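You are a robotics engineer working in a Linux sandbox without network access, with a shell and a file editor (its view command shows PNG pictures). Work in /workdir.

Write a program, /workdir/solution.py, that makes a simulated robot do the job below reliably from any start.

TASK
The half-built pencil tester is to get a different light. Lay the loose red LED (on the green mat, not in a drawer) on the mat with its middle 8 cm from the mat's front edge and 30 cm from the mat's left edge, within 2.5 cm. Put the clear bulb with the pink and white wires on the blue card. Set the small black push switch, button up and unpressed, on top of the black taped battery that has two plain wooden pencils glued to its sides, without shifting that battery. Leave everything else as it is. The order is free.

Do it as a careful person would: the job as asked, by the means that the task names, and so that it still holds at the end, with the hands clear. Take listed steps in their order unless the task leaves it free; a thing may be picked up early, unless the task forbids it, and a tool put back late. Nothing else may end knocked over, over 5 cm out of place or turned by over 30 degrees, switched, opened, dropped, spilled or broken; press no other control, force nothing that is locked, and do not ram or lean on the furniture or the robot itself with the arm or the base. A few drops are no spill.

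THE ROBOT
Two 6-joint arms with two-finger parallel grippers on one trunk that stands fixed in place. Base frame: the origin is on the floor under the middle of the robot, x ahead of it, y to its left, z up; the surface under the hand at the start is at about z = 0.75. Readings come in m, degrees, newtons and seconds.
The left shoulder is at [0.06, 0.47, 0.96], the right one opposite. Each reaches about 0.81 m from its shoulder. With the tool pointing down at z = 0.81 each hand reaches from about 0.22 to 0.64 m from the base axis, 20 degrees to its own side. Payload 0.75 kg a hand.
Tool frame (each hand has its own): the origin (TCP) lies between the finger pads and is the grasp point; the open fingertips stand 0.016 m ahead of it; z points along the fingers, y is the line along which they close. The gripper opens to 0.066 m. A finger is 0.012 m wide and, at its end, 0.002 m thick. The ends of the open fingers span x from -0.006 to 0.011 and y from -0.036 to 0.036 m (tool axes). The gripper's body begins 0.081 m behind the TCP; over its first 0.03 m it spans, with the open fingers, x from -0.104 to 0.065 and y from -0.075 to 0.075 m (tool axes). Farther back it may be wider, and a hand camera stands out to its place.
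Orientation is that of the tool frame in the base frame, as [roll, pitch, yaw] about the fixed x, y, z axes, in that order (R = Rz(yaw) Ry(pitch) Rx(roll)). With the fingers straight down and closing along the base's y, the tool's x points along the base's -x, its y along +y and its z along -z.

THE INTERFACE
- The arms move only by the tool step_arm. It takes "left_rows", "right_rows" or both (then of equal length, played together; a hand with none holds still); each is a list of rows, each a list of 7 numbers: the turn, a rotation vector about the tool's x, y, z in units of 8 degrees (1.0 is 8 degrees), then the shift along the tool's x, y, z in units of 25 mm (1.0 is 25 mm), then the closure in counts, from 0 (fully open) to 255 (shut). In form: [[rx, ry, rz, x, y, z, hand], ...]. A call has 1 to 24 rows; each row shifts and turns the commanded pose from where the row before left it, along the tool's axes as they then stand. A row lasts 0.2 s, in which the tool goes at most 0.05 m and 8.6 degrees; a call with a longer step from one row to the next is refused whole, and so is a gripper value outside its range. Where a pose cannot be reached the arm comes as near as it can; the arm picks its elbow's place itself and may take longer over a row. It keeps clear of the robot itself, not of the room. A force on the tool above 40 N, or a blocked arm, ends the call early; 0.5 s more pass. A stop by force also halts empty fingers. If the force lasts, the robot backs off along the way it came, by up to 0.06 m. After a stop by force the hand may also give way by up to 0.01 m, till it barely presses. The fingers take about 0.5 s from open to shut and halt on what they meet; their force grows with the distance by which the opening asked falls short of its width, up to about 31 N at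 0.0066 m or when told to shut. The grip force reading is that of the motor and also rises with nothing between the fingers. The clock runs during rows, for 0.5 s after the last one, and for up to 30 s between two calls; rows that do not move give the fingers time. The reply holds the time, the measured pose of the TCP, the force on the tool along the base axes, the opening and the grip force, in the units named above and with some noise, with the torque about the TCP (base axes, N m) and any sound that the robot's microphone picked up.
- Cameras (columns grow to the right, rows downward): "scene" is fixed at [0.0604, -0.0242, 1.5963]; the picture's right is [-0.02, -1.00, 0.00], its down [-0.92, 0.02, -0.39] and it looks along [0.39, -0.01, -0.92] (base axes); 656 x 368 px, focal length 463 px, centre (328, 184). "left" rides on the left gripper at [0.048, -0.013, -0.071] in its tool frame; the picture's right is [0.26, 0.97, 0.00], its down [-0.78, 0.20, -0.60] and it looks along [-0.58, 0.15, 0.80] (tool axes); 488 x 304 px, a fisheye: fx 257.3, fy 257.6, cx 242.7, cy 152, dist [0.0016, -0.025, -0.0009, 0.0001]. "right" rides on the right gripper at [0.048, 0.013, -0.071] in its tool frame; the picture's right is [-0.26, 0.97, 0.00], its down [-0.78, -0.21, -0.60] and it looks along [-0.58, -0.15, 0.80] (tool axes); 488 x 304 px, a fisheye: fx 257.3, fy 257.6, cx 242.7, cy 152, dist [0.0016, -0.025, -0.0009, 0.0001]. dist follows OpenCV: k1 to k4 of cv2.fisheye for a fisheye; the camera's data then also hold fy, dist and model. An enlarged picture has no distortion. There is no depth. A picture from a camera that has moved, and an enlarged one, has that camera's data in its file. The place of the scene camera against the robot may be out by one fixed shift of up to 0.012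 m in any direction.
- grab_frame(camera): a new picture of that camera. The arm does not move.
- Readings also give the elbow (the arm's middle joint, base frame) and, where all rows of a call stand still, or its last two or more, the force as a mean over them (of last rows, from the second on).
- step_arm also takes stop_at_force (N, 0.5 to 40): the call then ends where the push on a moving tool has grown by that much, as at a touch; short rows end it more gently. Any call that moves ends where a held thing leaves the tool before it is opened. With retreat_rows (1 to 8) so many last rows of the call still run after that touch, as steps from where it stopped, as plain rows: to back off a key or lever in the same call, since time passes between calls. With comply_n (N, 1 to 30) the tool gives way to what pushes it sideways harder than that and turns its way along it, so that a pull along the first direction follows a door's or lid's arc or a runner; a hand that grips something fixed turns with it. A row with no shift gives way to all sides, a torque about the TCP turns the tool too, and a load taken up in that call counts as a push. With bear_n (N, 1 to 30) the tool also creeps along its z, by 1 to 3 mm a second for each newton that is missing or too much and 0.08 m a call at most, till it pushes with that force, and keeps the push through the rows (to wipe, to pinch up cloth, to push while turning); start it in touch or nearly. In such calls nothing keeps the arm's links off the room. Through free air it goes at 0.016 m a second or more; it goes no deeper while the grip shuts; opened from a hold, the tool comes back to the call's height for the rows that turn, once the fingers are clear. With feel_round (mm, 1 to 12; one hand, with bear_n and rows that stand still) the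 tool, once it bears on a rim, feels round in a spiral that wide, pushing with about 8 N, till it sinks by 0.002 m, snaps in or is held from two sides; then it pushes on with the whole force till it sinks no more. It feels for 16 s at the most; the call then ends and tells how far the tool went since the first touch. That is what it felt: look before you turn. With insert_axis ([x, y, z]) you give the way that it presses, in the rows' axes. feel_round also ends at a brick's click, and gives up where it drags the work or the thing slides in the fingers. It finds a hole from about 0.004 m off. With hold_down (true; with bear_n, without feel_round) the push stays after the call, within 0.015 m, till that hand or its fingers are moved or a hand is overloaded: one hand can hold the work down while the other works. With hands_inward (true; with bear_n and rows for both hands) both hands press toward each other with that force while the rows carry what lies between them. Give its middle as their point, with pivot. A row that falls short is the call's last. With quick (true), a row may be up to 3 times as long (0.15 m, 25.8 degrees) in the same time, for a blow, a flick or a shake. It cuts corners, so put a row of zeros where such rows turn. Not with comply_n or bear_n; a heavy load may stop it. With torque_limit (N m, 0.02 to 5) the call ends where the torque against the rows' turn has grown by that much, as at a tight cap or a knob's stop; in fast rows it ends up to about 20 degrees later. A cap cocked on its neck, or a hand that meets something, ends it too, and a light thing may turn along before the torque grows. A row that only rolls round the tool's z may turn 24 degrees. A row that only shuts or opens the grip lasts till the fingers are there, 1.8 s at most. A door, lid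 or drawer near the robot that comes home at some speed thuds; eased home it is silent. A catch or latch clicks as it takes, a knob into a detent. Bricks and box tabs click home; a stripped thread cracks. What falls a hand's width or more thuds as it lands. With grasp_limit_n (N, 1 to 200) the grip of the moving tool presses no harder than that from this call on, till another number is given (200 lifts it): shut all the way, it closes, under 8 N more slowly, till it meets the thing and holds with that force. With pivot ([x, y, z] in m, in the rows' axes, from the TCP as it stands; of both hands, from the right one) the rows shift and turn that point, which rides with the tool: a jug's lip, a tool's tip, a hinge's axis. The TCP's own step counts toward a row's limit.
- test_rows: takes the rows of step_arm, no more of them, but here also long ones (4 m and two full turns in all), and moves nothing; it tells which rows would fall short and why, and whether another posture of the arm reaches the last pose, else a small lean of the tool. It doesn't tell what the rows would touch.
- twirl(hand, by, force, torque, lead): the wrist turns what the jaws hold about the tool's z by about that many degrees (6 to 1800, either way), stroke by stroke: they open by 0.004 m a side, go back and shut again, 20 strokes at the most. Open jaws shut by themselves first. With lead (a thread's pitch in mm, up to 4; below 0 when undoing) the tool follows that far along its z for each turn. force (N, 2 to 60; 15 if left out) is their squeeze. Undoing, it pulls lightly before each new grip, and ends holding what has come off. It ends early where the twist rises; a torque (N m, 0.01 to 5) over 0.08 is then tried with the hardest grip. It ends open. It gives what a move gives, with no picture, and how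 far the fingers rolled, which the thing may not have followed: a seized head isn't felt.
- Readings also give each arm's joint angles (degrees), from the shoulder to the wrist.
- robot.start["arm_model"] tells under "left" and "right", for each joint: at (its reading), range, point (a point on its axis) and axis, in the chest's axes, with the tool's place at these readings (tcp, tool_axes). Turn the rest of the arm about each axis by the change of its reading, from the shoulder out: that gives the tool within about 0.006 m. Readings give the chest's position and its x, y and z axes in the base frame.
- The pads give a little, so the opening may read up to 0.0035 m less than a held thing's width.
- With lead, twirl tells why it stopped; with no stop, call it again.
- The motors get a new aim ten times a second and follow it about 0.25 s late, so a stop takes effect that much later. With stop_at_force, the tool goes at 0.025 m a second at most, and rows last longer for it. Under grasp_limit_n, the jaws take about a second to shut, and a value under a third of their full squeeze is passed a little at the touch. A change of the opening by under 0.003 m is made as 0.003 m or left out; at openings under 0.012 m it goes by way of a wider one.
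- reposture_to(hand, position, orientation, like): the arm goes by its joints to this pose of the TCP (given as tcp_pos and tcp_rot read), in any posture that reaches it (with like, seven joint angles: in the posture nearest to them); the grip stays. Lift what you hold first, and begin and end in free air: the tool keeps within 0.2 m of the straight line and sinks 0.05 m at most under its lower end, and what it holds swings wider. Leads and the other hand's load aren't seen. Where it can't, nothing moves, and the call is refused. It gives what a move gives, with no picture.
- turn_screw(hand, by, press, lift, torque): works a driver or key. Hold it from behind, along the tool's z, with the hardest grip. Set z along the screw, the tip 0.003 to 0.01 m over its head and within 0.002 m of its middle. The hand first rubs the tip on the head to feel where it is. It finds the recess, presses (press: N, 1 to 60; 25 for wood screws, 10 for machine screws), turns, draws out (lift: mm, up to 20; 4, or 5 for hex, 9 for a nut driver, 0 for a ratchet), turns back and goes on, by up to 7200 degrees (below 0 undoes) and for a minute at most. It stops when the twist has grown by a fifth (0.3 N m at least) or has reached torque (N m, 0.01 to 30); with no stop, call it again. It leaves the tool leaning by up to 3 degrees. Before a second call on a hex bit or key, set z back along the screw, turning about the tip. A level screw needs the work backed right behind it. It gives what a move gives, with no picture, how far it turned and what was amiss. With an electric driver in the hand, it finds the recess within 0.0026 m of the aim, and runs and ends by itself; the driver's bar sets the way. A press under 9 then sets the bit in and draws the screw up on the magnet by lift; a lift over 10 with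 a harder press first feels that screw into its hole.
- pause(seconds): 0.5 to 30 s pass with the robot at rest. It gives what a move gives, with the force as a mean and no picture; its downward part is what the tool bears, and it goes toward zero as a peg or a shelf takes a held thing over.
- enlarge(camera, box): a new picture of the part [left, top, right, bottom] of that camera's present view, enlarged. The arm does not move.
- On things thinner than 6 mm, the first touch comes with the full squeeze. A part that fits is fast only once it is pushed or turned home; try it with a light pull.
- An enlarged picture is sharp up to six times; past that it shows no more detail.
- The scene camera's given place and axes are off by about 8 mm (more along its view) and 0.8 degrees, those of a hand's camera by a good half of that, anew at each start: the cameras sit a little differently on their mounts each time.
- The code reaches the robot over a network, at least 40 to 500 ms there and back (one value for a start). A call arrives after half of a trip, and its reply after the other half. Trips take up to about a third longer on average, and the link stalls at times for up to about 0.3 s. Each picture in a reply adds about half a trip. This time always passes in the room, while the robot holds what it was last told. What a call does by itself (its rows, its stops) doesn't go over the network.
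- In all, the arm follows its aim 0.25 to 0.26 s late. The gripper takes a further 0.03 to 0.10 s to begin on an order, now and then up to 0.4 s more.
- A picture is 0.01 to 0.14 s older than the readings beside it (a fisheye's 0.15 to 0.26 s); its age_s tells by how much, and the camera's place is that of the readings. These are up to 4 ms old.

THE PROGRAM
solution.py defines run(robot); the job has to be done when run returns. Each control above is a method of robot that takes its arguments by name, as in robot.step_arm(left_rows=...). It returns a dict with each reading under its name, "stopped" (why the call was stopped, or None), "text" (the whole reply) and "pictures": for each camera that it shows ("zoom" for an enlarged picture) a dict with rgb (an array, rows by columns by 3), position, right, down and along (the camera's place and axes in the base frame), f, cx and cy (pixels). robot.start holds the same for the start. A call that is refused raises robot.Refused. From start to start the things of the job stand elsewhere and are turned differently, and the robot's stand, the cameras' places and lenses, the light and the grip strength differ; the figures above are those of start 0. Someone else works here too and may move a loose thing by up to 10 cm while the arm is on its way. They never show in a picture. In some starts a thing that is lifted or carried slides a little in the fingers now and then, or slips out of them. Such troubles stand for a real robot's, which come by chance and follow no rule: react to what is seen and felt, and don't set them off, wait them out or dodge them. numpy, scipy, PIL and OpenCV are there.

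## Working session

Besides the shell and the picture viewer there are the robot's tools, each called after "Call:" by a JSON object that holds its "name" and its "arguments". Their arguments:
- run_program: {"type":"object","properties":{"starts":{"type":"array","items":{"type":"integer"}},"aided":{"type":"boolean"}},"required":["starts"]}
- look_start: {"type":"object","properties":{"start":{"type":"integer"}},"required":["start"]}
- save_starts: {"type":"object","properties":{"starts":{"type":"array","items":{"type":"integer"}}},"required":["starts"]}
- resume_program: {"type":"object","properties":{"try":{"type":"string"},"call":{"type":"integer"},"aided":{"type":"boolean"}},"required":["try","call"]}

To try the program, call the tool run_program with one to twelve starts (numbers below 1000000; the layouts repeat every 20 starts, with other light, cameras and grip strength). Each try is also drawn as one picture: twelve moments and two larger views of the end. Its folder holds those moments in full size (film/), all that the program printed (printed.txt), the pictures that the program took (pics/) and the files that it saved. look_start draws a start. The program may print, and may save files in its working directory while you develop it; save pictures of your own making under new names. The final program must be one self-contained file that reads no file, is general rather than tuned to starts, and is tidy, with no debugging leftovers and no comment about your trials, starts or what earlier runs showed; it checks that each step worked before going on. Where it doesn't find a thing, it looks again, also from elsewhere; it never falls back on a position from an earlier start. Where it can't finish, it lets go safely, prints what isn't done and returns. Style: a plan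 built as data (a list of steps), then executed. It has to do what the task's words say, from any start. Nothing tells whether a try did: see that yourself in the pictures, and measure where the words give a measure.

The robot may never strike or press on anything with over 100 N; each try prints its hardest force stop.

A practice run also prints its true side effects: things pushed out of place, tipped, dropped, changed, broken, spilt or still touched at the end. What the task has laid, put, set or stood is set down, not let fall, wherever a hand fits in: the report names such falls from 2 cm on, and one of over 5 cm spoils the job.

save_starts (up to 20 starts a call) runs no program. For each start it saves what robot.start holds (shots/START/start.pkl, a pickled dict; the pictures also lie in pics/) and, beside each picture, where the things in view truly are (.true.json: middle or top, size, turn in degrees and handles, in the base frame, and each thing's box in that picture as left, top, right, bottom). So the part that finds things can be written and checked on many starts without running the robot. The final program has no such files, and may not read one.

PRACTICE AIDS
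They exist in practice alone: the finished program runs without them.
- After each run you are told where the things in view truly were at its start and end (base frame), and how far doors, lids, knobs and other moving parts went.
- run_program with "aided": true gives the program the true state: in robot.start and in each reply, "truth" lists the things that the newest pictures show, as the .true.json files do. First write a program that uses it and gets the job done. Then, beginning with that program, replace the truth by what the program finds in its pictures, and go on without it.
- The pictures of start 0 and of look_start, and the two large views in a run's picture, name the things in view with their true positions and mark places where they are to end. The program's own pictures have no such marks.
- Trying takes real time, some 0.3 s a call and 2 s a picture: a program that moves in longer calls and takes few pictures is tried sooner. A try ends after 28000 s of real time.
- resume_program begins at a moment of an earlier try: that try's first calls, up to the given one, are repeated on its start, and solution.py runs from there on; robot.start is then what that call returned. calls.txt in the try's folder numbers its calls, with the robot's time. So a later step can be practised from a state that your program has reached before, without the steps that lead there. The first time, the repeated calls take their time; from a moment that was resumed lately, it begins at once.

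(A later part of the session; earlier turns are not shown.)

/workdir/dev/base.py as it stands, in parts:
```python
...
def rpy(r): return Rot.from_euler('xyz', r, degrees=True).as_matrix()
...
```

View /workdir/v/a.png

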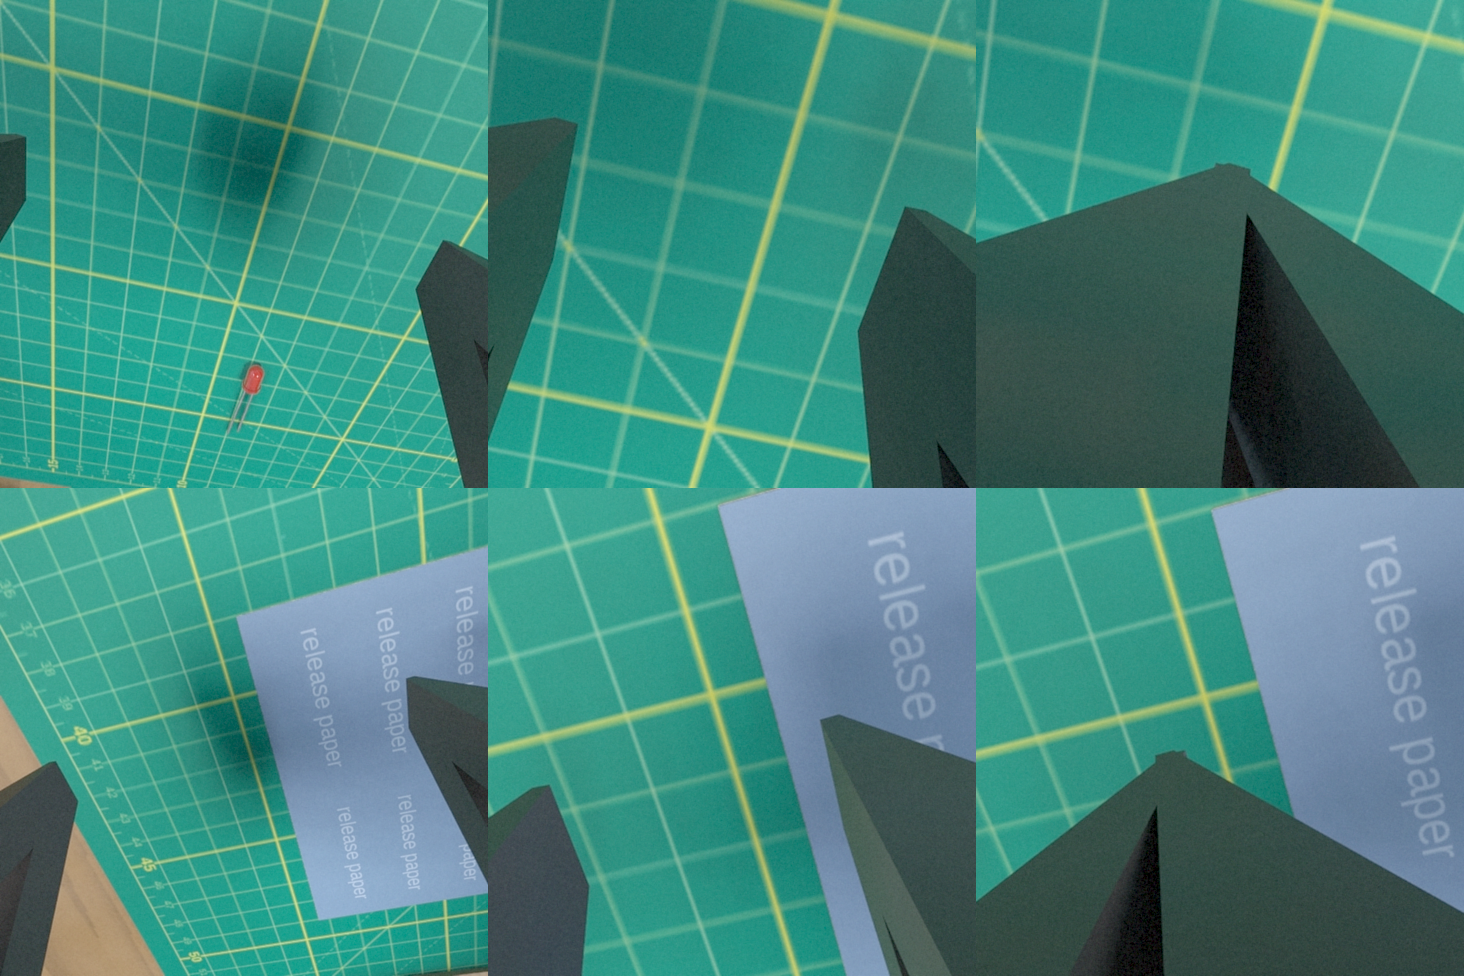

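```bash
cd /workdir; cat > dev/geo.py <<'E'
import numpy as np, cv2
from scipy.spatial.transform import Rotation as Rot
from scipy import ndimage

def pose(R=np.eye(3), p=(0,0,0)):
    T=np.eye(4);T[:3,:3]=R;T[:3,3]=p;return T
def turn(v): return Rot.from_rotvec(v).as_matrix()
class View:
    def __init__(s,pic,T=None):
        s.rgb=pic['rgb'];s.f=np.array([pic['f'],pic.get('fy',pic['f'])]);s.c=np.array([pic['cx'],pic['cy']])
        s.k=pic['dist'] if pic.get('model')=='fisheye' else None
        s.given=pose(Rot.from_matrix(np.column_stack([pic['right'],pic['down'],pic['along']])).as_matrix(),pic['position'])
        s.T=s.given.copy() if T is None else T
    def bend(s,t): return t*np.polyval([*s.k[::-1],1],t*t)
    def pixels(s,P):
        d=(np.asarray(P,float)-s.T[:3,3])@s.T[:3,:3]
        if s.k is None: return s.c+s.f*d[...,:2]/np.maximum(d[...,2:],1e-6)-OFF
        r=np.maximum(np.linalg.norm(d[...,:2],axis=-1,keepdims=True),1e-9)
        return s.c+s.f*d[...,:2]/r*s.bend(np.minimum(np.arctan2(r,d[...,2:]),1.5))-OFF
    def rays(s,uv):
        m=(np.asarray(uv,float)+OFF-s.c)/s.f
        if s.k is None: d=np.concatenate([m,np.ones_like(m[...,:1])],-1); return d/np.linalg.norm(d,axis=-1,keepdims=True)
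        r=np.maximum(np.linalg.norm(m,axis=-1,keepdims=True),1e-9)
        ts=np.linspace(0,1.5,600);t=np.interp(r,s.bend(ts),ts)
        return np.concatenate([m/r*np.sin(t),np.cos(t)],-1)
    def ground(s,uv,z=0.):
        return hit(s.T,s.rays(uv),z)
OFF=0.5
def hit(T,rays,z=0.):
    d=rays@T[:3,:3].T
    return T[:3,3]+d*((z-T[2,3])/np.minimum(d[...,2:],-1e-3))
def line_points(view,sig=1.2):
    a=view.rgb.astype(np.float32)
    lum=cv2.GaussianBlur(a.max(2),(0,0),4)+10
    y=(np.minimum(a[...,0],a[...,1])-a[...,2])/lum
    g=lambda i,j: ndimage.gaussian_filter(y,sig,order=(i,j))
    yu,yv,uu,uv,vv=g(0,1),g(1,0),g(0,2),g(1,1),g(2,0)
    root=np.hypot((uu-vv)/2,uv);lam=(uu+vv)/2-root;oth=(uu+vv)/2+root
    ang=0.5*np.arctan2(2*uv,uu-vv)+np.pi/2
    nu,nv=np.cos(ang),np.sin(ang)
    t=-(yu*nu+yv*nv)/np.minimum(lam,-1e-6)
    med=cv2.medianBlur(view.rgb,15).astype(np.float32)
    green=(med[...,1]>1.45*med[...,0])&(med[...,1]>med[...,2])&(med[...,1]>35)
    ok=(lam<-0.03)&(np.abs(oth)<-0.25*lam)&(np.abs(t)<0.55)&green
    ok[:3]=ok[-3:]=False;ok[:,:3]=ok[:,-3:]=False
    v,u=np.nonzero(ok);n=np.stack([nu[ok],nv[ok]],1)
    p=np.stack([u,v],1)+n*t[ok][:,None]
    return p,n,-lam[ok]
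E
cat > dev/t1.py <<'E'
import pickle,sys,numpy as np
sys.path.insert(0,'dev')
from geo import *
from PIL import Image
ims=[]
for s in (1,2):
    log=pickle.load(open(f'runs/003_start{s}/log.pkl','rb'))
    H=[r for t,r in log if t=='hand']
    for r in (H[0],H[3],H[7]):
        v=View(list(r['pictures'].values())[0])
        p,n,w=line_points(v)
        im=v.rgb.copy()
        for q,x in zip(p.round().astype(int),w): im[q[1],q[0]]=(255,0,255) if x>0.05 else (255,255,255)
        ims.append(im);print(len(p),np.percentile(w,[10,50,90]))
Image.fromarray(np.vstack([np.hstack(ims[:3]),np.hstack(ims[3:])])).save('v/a.png')
E
python3 dev/t1.py
```

```text
2193 [0.03948484 0.08038776 0.1098756 ]
3111 [0.04162984 0.07308938 0.10768466]
2475 [0.0535312  0.09437226 0.13287082]
2059 [0.0375848  0.07534087 0.10092647]
3162 [0.03830999 0.07770512 0.10933199]
2465 [0.04620965 0.08990708 0.11591528]
```

View /workdir/v/a.png

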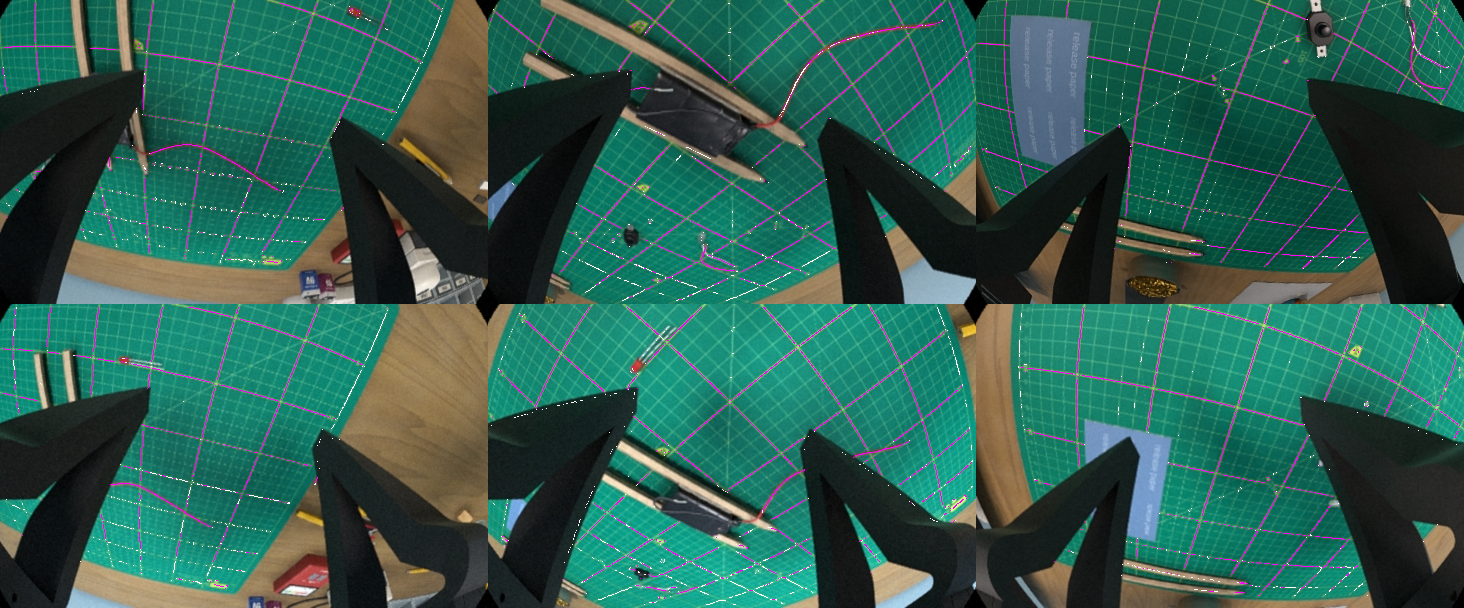

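```bash
cd /workdir; cat >> dev/geo.py <<'E'

PITCH=0.05
def line_rays(view):
    p,n,w=line_points(view)
    t=np.stack([-n[:,1],n[:,0]],1)
    return np.stack([view.rays(p),view.rays(p+t),view.rays(p+n)]),w
def grid_terms(T,rays):
    """family (0: lines of const x), coordinate, metres per pixel across, ok"""
    P,Q,N=hit(T,rays)[...,:2]
    d=np.abs(Q-P);fam=(d[:,0]>d[:,1]).astype(int);i=np.arange(len(P))
    straight=d[i,fam]<0.35*d[i,1-fam]
    return P,fam,np.abs(N-P)[i,fam]+1e-6,straight
def grid_refine(T,rays,scales=(0.006,0.003,0.0015,0,0,0),origin=np.zeros(2)):
    T=T.copy();i=np.arange(rays.shape[1])
    for s in scales:
        P,fam,px,ok=grid_terms(T,rays)
        r=((P-origin)[i,fam]+PITCH/2)%PITCH-PITCH/2
        d=rays[0]@T[:3,:3].T
        ok&=(d[:,2]<-0.25)&(px<0.003)
        A=np.zeros((len(i),3));A[i,fam]=1;A[:,2]=-d[i,fam]/np.minimum(d[:,2],-1e-3)
        arm=np.column_stack([P,np.zeros(len(i))])-T[:3,3]
        Jm=np.hstack([A,np.cross(arm,A)])/px[:,None]
        e=r/px;c=np.maximum(s/px,0.8)
        w=ok/(1+(e/c)**2)**2
        H=Jm.T@(Jm*w[:,None])+np.diag([1/0.02**2]*3+[1/0.1**2]*3)
        x=-np.linalg.solve(H,Jm.T@(w*e))
        T[:3,3]+=x[:3];T[:3,:3]=turn(x[3:])@T[:3,:3]
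    inl=ok&(np.abs(e)<1)
    return T,inl.sum()/max(1,ok.sum()),inl.sum(),np.sqrt(np.mean(e[inl]**2)),np.sqrt(np.diag(np.linalg.inv(H)))
def grid_search(T,rays,span=9,step=1.5,dz=0.012):
    sub=rays[:,::max(1,rays.shape[1]//300)]
    P,fam,px,ok=grid_terms(T,sub);ok&=(px<0.0015)
    d0=sub[0,ok]@T[:3,:3].T;fam=fam[ok]
    a=np.radians(np.arange(-span,span+.01,step))
    V=np.stack(np.meshgrid(a,a,a),-1).reshape(-1,3)
    d=np.einsum('kij,nj->kni',turn(V),d0);m=d[...,:2]/-np.minimum(d[...,2:],-1e-3)
    best=(-1,)
    for h in T[2,3]+np.arange(-dz,dz+1e-6,0.004):
        ph=[np.exp(2j*np.pi*(T[k,3]+m[:,fam==k,k]*h)/PITCH).sum(1) for k in(0,1)]
        sc=np.abs(ph[0])+np.abs(ph[1]);k=sc.argmax()
        if sc[k]>best[0]: best=(sc[k],pose(turn(V[k])@T[:3,:3],[T[0,3]-np.angle(ph[0][k])/2/np.pi*PITCH,T[1,3]-np.angle(ph[1][k])/2/np.pi*PITCH,h]))
    return best[1],best[0]/len(fam)
def ortho(view,x0,x1,y0,y1,res,z=0.):
    """rows run from x1 down to x0, columns from y1 down to y0"""
    X,Y=np.meshgrid(np.arange(x1,x0,-res),np.arange(y1,y0,-res),indexing='ij')
    uv=view.pixels(np.stack([X,Y,np.full_like(X,z)],-1)).astype(np.float32)
    h,w=view.rgb.shape[:2]
    ok=(uv[...,0]>=0)&(uv[...,0]<=w-1)&(uv[...,1]>=0)&(uv[...,1]<=h-1)
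    return cv2.remap(view.rgb,uv[...,0],uv[...,1],cv2.INTER_LINEAR),ok
E
cat > dev/t2.py <<'E'
import pickle,sys,numpy as np,time
sys.path.insert(0,'dev')
from geo import *;from base import rpy
from PIL import Image
np.set_printoptions(precision=2,suppress=True,linewidth=200)
for s,c in ((1,(0.449,0.005)),(2,(0.499,-0.045))):
    log=pickle.load(open(f'runs/003_start{s}/log.pkl','rb'))
    M=pose(p=[c[0]-0.21,c[1]+0.285,0.753]);Mi=np.linalg.inv(M)
    V=[View(r['pictures']['zoom']) for t,r in log if t=='tile']
    rays=np.concatenate([line_rays(v)[0] for v in V],1)
    T0=Mi@V[0].given
    T,sc=grid_search(T0,rays,1.5,0.5,0.02)
    T,fr,n,rms,sd=grid_refine(T,rays)
    print(len(V),sc,fr,n,rms,sd*1000,(T[:3,3]-T0[:3,3])*1000,Rot.from_matrix(T[:3,:3]@T0[:3,:3].T).as_rotvec(degrees=True))
    out=0
    for v in V:
        v.T=T;im,ok=ortho(v,-0.05,0.47,-0.62,0.05,0.0005)
        out=np.where(ok[...,None],im,out).astype(np.uint8)
    Image.fromarray(out).save(f'v/o{s}.png')
    last=None
    for t,r in log:
        if t=='go': last=r
        if t in('hand','fing'):
            h=list(r['pictures'])[0];v=View(r['pictures'][h]);t0=time.time()
            rays,w=line_rays(v);T0=Mi@v.given
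            T,sc=grid_search(T0,rays)
            T,fr,n,rms,sd=grid_refine(T,rays)
            C=np.linalg.inv(pose(rpy(last[h+'_tcp_rot']),last[h+'_tcp_pos']))@v.given
            A=T@np.linalg.inv(C);B=T0@np.linalg.inv(C)
            print(h,'%.2f %.2f %d %.2f'%(sc,fr,n,rms),'tcp off',(A[:3,3]-B[:3,3])*1000,'rot',Rot.from_matrix(T[:3,:3]@T0[:3,:3].T).as_rotvec(degrees=True),'tool',Rot.from_matrix(B[:3,:3].T@A[:3,:3]).as_rotvec(degrees=True),'%.1fs'%(time.time()-t0),last['cmd'][1],round(last[h+'_tcp_rot'][2]))
E
python3 dev/t2.py
```

```text
12 0.4386881175699696 0.5776324751396268 21202 0.06496864331236887 [0.14 0.11 0.04 0.12 0.15 0.03] [  5.79 -43.38   5.89] [ 0.13  0.65 -0.9 ]
left 0.90 0.93 1755 0.20 tcp off [ 16.54  -3.33 -13.31] rot [ 2.49 -2.05 -1.15] tool [-2.48 -2.05  1.17] 0.2s [0.36 0.15 0.86] -180
left 0.81 0.92 1964 0.18 tcp off [ 15.96  -3.7  -13.41] rot [ 2.51 -2.05 -1.16] tool [-2.49 -2.04  1.19] 0.2s [0.4  0.12 0.82] -180
left 0.89 0.94 2085 0.17 tcp off [  8.67   3.45 -13.47] rot [ 2.44 -2.06 -0.91] tool [ 0.54 -3.14  0.94] 0.2s [0.42 0.1  0.82] -120
left 0.87 0.92 2455 0.18 tcp off [ 13.82 -13.26 -14.23] rot [ 2.6  -2.23 -0.89] tool [-3.24  1.1   0.91] 0.2s [0.42 0.1  0.82] 120
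left 0.88 0.91 1641 0.12 tcp off [  3.35   3.53 -13.61] rot [ 2.08 -1.89 -1.6 ] tool [ 1.93 -2.1   1.52] 0.2s [0.34 0.15 0.82] -90
left 0.88 0.91 1604 0.12 tcp off [  3.39   3.54 -13.62] rot [ 2.08 -1.89 -1.6 ] tool [ 1.93 -2.1   1.53] 0.2s [0.34 0.15 0.82] -90
left 0.87 0.90 1316 0.13 tcp off [  3.34   3.38 -13.38] rot [ 2.08 -1.89 -1.63] tool [ 1.93 -2.1   1.56] 0.2s [0.34 0.15 0.82] -90
left 0.85 0.93 1216 0.11 tcp off [  3.47   3.59 -13.68] rot [ 1.98 -1.9  -1.62] tool [ 1.94 -1.99  1.56] 0.2s [0.34 0.15 0.82] -90
right 0.96 0.93 1782 0.16 tcp off [ 11.51  -4.66 -11.49] rot [-1.45 -0.94  1.89] tool [ 1.45 -0.94 -1.9 ] 0.2s [ 0.36 -0.15  0.86] 180
right 0.91 0.92 2159 0.16 tcp off [ 11.49  -4.69 -11.61] rot [-1.48 -0.89  1.88] tool [ 1.48 -0.89 -1.88] 0.2s [ 0.4  -0.12  0.82] 180
right 0.90 0.91 2065 0.16 tcp off [  8.93  -9.38 -11.96] rot [-1.22 -0.89  1.75] tool [-0.14 -1.49 -1.76] 0.2s [ 0.42 -0.1   0.82] 121
right 0.92 0.93 2816 0.15 tcp off [  8.22   0.13 -11.94] rot [-1.55 -1.27  1.74] tool [ 1.86  0.7  -1.75] 0.2s [ 0.42 -0.1   0.82] -120
right 0.93 0.91 1152 0.14 tcp off [  5.66 -10.58 -11.38] rot [-0.9 -0.8  2.1] tool [-0.82 -0.94 -2.08] 0.3s [ 0.34 -0.15  0.82] 90
right 0.89 0.91 1157 0.14 tcp off [  5.64 -10.59 -11.34] rot [-0.88 -0.79  2.1 ] tool [-0.81 -0.91 -2.08] 0.2s [ 0.34 -0.15  0.82] 90
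right 0.91 0.92 1047 0.12 tcp off [  6.04 -10.35 -11.47] rot [-0.97 -0.77  2.09] tool [-0.79 -1.   -2.07] 0.2s [ 0.34 -0.15  0.82] 90
right 0.93 0.92 1184 0.11 tcp off [  5.87 -10.47 -11.57] rot [-0.92 -0.79  2.06] tool [-0.82 -0.95 -2.04] 0.2s [ 0.34 -0.15  0.82] 90
6 0.6680520951166553 0.7141084975428217 14967 0.07523847502156987 [0.11 0.12 0.07 0.12 0.13 0.04] [44.48 -2.6   9.29] [-0.71  0.09 -0.59]
left 0.99 0.97 1805 0.16 tcp off [ 5.6   1.44 -2.95] rot [0.41 0.62 1.95] tool [-0.41  0.61 -1.95] 0.2s [0.36 0.15 0.86] 180
left 0.92 0.95 2075 0.17 tcp off [ 5.67  1.5  -3.04] rot [0.37 0.61 1.96] tool [-0.38  0.6  -1.96] 0.2s [0.4  0.12 0.82] 180
left 0.91 0.91 1673 0.14 tcp off [ 2.29 -0.18 -3.4 ] rot [0.53 0.23 1.95] tool [-0.46 -0.36 -1.95] 0.3s [0.42 0.1  0.82] -120
left 0.95 0.94 2595 0.18 tcp off [ 8.95 -0.58 -3.31] rot [0.54 0.97 1.94] tool [ 0.54  0.96 -1.95] 0.2s [0.42 0.1  0.82] 120
left 0.95 0.94 1178 0.14 tcp off [ 1.86 -1.88 -2.83] rot [0.92 0.09 1.94] tool [-0.13 -0.9  -1.94] 0.3s [0.34 0.15 0.82] -90
left 0.97 0.94 1161 0.13 tcp off [ 1.77 -1.91 -2.88] rot [0.91 0.09 1.94] tool [-0.12 -0.89 -1.94] 0.2s [0.34 0.15 0.82] -90
left 0.93 0.95 1104 0.12 tcp off [ 1.76 -1.82 -3.02] rot [0.9  0.1  1.93] tool [-0.12 -0.88 -1.93] 0.2s [0.34 0.15 0.82] -90
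left 0.97 0.97 1094 0.11 tcp off [ 1.69 -1.86 -3.3 ] rot [0.85 0.1  1.91] tool [-0.12 -0.83 -1.92] 0.2s [0.34 0.15 0.82] -90
right 0.98 0.97 2356 0.18 tcp off [ 1.13 -0.27 -3.23] rot [ 2.48  0.76 -0.68] tool [-2.48  0.76  0.67] 0.2s [ 0.36 -0.15  0.86] -180
right 0.95 0.94 2065 0.17 tcp off [ 1.43 -1.23 -3.19] rot [ 2.56  0.72 -0.66] tool [-2.55  0.72  0.67] 0.2s [ 0.4  -0.12  0.82] -180
right 0.96 0.94 2212 0.15 tcp off [ 3.47 -0.55 -3.36] rot [ 2.73  0.91 -0.48] tool [-0.59  2.81  0.5 ] 0.2s [ 0.42 -0.1   0.82] 120
right 0.94 0.96 2683 0.16 tcp off [ 0.9  -3.48 -3.4 ] rot [ 2.66  0.6  -0.49] tool [-1.86 -1.99  0.52] 0.2s [ 0.42 -0.1   0.82] -120
right 0.96 0.95 1176 0.12 tcp off [ 4.27 -0.4  -3.51] rot [ 2.54  0.82 -1.08] tool [0.82 2.56 1.03] 0.2s [ 0.34 -0.15  0.82] 90
right 0.96 0.95 1176 0.13 tcp off [ 4.34 -0.42 -3.54] rot [ 2.53  0.82 -1.07] tool [0.83 2.54 1.03] 0.3s [ 0.34 -0.15  0.82] 90
right 0.96 0.96 1245 0.12 tcp off [ 4.34 -0.6  -3.58] rot [ 2.52  0.82 -1.07] tool [0.84 2.53 1.03] 0.3s [ 0.34 -0.15  0.82] 90
right 0.95 0.95 1155 0.14 tcp off [ 4.3  -0.67 -3.52] rot [ 2.51  0.82 -1.09] tool [0.83 2.53 1.05] 0.2s [ 0.34 -0.15  0.82] 90
```

View /workdir/v/o2.png

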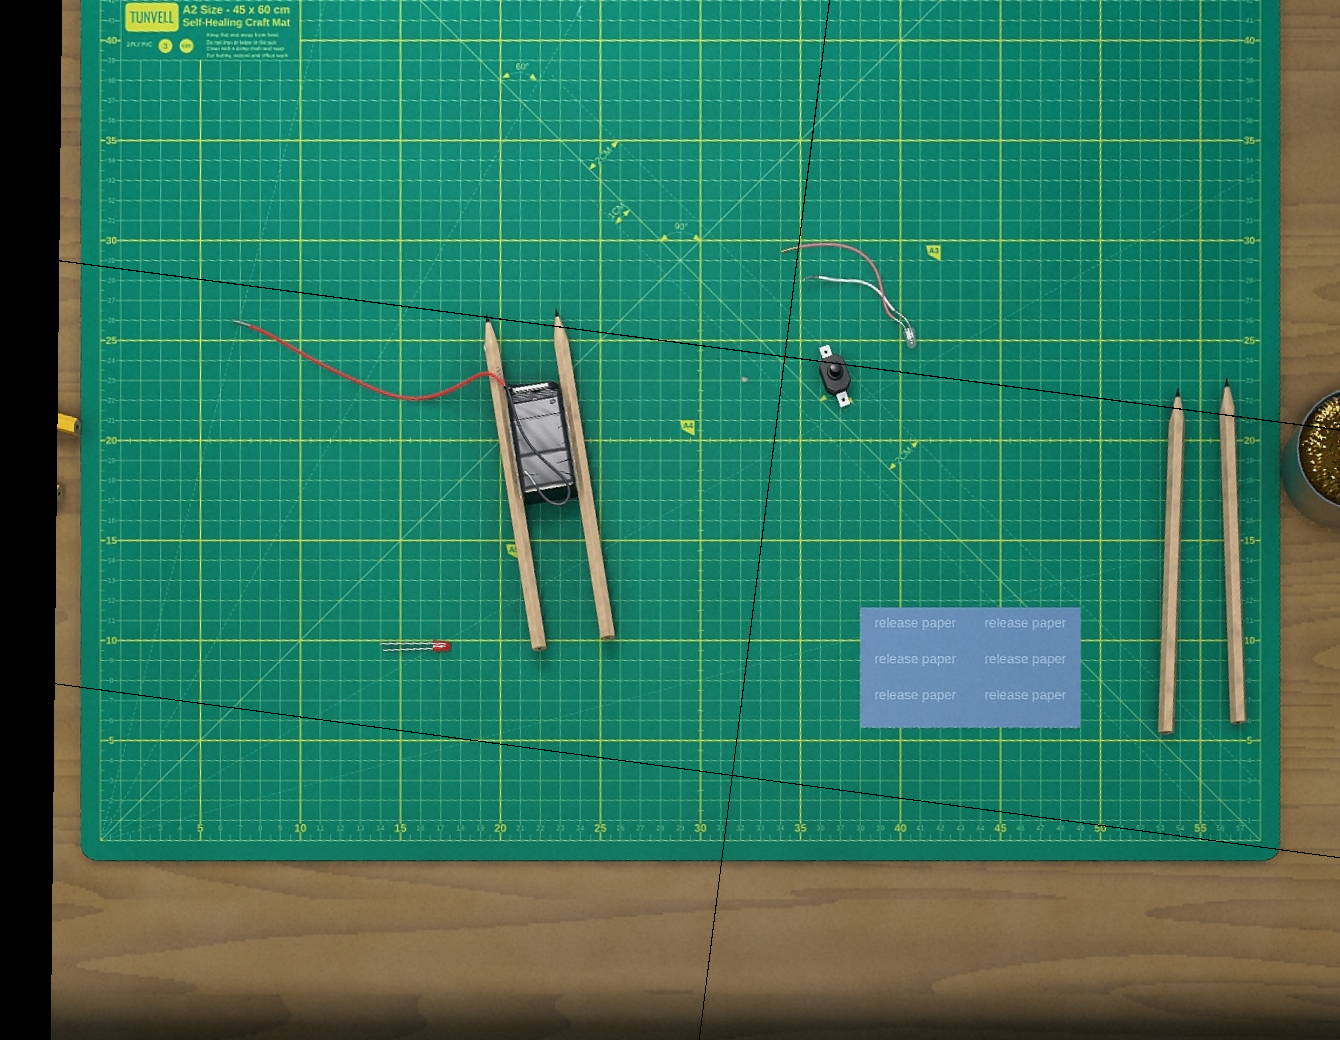

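```bash
cd /workdir; cat > dev/t3.py <<'E'
import pickle,sys,numpy as np,time
sys.path.insert(0,'dev')
from geo import *;from base import rpy
from PIL import Image
from scipy.optimize import minimize
np.set_printoptions(precision=2,suppress=True,linewidth=200)
def outline(w,g):
    a,gap,k1,k2,k3,th,k0=g
    E=[]
    for s in(-1,1):
        y=s*(w/2+gap)
        B=np.array([-a,y,0.016]);A=np.array([a,y,0.016]);A2=A+[0,s*th,0]
        pts=[B+np.array([-k1,s*k0,-1])*0.012,B,A,A2,A2+np.array([k2,s*k3,-1])*0.006]
        for (p,q),n in zip(zip(pts,pts[1:]),(10,12,3,8)):
            t=(np.arange(n)[:,None]+0.5)/n
            for x in p+(q-p)*t: E.append((x,x+(q-p)*0.01*s))
    return np.array(E)
def score(v,L,C,w,g,t,d=1.5):
    v.T=C
    E=outline(w,g)
    uv=v.pixels(E[None]-np.atleast_2d(t)[:,None,None,:])
    p=uv[:,:,0];e=uv[:,:,1]-p;e/=np.linalg.norm(e,axis=-1,keepdims=True);n=np.stack([e[...,1],-e[...,0]],-1)
    f=lambda x: ndimage.map_coordinates(L,[x[...,1],x[...,0]],order=1,mode='nearest')
    return np.clip(f(p+n*d)-f(p-n*d),-0.5,0.7).mean(1),p
D=[]
for s in (1,2):
    log=pickle.load(open(f'runs/003_start{s}/log.pkl','rb'))
    for t,r in log:
        if t=='go': last=r
        if t=='fingz':
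            h=last['cmd'][0];w=last[h+'_opening']
            if w<0.01: continue
            v=View(r['pictures']['zoom'])
            C=np.linalg.inv(pose(rpy(last[h+'_tcp_rot']),last[h+'_tcp_pos']))@v.given
            D.append((s,h,w,v,C,np.log(v.rgb[...,1].astype(np.float32)+8)))
g=np.array([0.006,0,0.1,0.2,0.5,0.002,0])
ts=[]
for s,h,w,v,C,L in D:
    a=np.arange(-0.014,0.0141,0.001);G=np.stack(np.meshgrid(a,a,a),-1).reshape(-1,3)
    k=v.f[0]/500
    sc=np.concatenate([score(v,cv2.GaussianBlur(L,(0,0),2*k),C,w,g,x,3*k)[0] for x in np.array_split(G,10)])
    print(s,h,w,C[:3,3]*1000,sc.max(),sc.min(),G[sc.argmax()]*1000);ts.append(G[sc.argmax()])
sg=np.array([1e-3,1e-3,.1,.1,.1,1e-3,.1])
x=np.r_[g/sg,np.ravel(ts[::2])*1000]
for sig in(3,1.5,0.8):
    Ls=[cv2.GaussianBlur(d[5],(0,0),sig*d[3].f[0]/700) for d in D]
    def F(x): return -sum(score(d[3],Ls[i],d[4],d[2],x[:7]*sg,x[7:].reshape(-1,3)[i//2]/1000,sig*0.5*d[3].f[0]/700)[0][0] for i,d in enumerate(D))
    r=minimize(F,x,method='L-BFGS-B',options=dict(eps=0.02,maxiter=60));x=r.x;print(r.fun,x[:7],x[7:].reshape(-1,3))
ims=[]
for i,(s,h,w,v,C,L) in enumerate(D):
    im=(255*(v.rgb/255.)**0.6).astype(np.uint8)
    for q in score(v,L,C,w,x[:7]*sg,x[7:].reshape(-1,3)[i//2]/1000)[1][0]: cv2.circle(im,tuple(q.round().astype(int)),1,(255,0,255),-1)
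    ims.append(im)
Image.fromarray(np.vstack([np.hstack(ims[:4]),np.hstack(ims[4:])])).save('v/a.png')
E
python3 dev/t3.py
```

```text
1 left 0.066 [ 47.38 -14.04 -70.34] 0.45983338 -0.10718387 [-11.   5.  13.]
1 left 0.0224 [ 47.15 -14.35 -69.98] 0.500955 -0.16552657 [-12.   5.  14.]
1 right 0.066 [ 48.97  13.28 -70.3 ] 0.5538329 -0.097441815 [-9. -1. 11.]
1 right 0.0224 [ 48.69  12.62 -70.75] 0.4348853 -0.11878401 [-9. -0. 11.]
2 left 0.0661 [ 46.78 -13.57 -70.06] 0.5337508 -0.08756573 [-2.  4.  3.]
2 left 0.022 [ 47.19 -13.89 -70.76] 0.55727834 -0.15349354 [-3.  5.  6.]
2 right 0.0661 [ 48.78  12.73 -70.97] 0.5838346 -0.063091494 [-2.  1.  5.]
2 right 0.022 [ 48.6   12.47 -70.94] 0.48542508 -0.09340522 [-2.  1.  6.]
-2.3810217 [ 4.92 -0.04  3.66  2.42  4.23  1.43  0.98] [[-12.41   4.62  12.84]
 [ -9.75  -0.86  10.54]
 [ -2.62   4.44   2.58]
 [ -2.47   1.3    4.3 ]]
-1.9280152 [ 4.88 -0.1   3.61  2.34  4.19  1.4   0.92] [[-12.49   4.67  12.9 ]
 [ -9.78  -1.02  10.44]
 [ -2.69   4.38   2.63]
 [ -2.61   1.29   4.42]]
-1.4381269 [ 4.85 -0.15  3.54  2.21  4.2   1.5   0.86] [[-12.49   4.75  12.8 ]
 [ -9.87  -1.04  10.53]
 [ -2.82   4.34   2.73]
 [ -2.72   1.29   4.54]]
```

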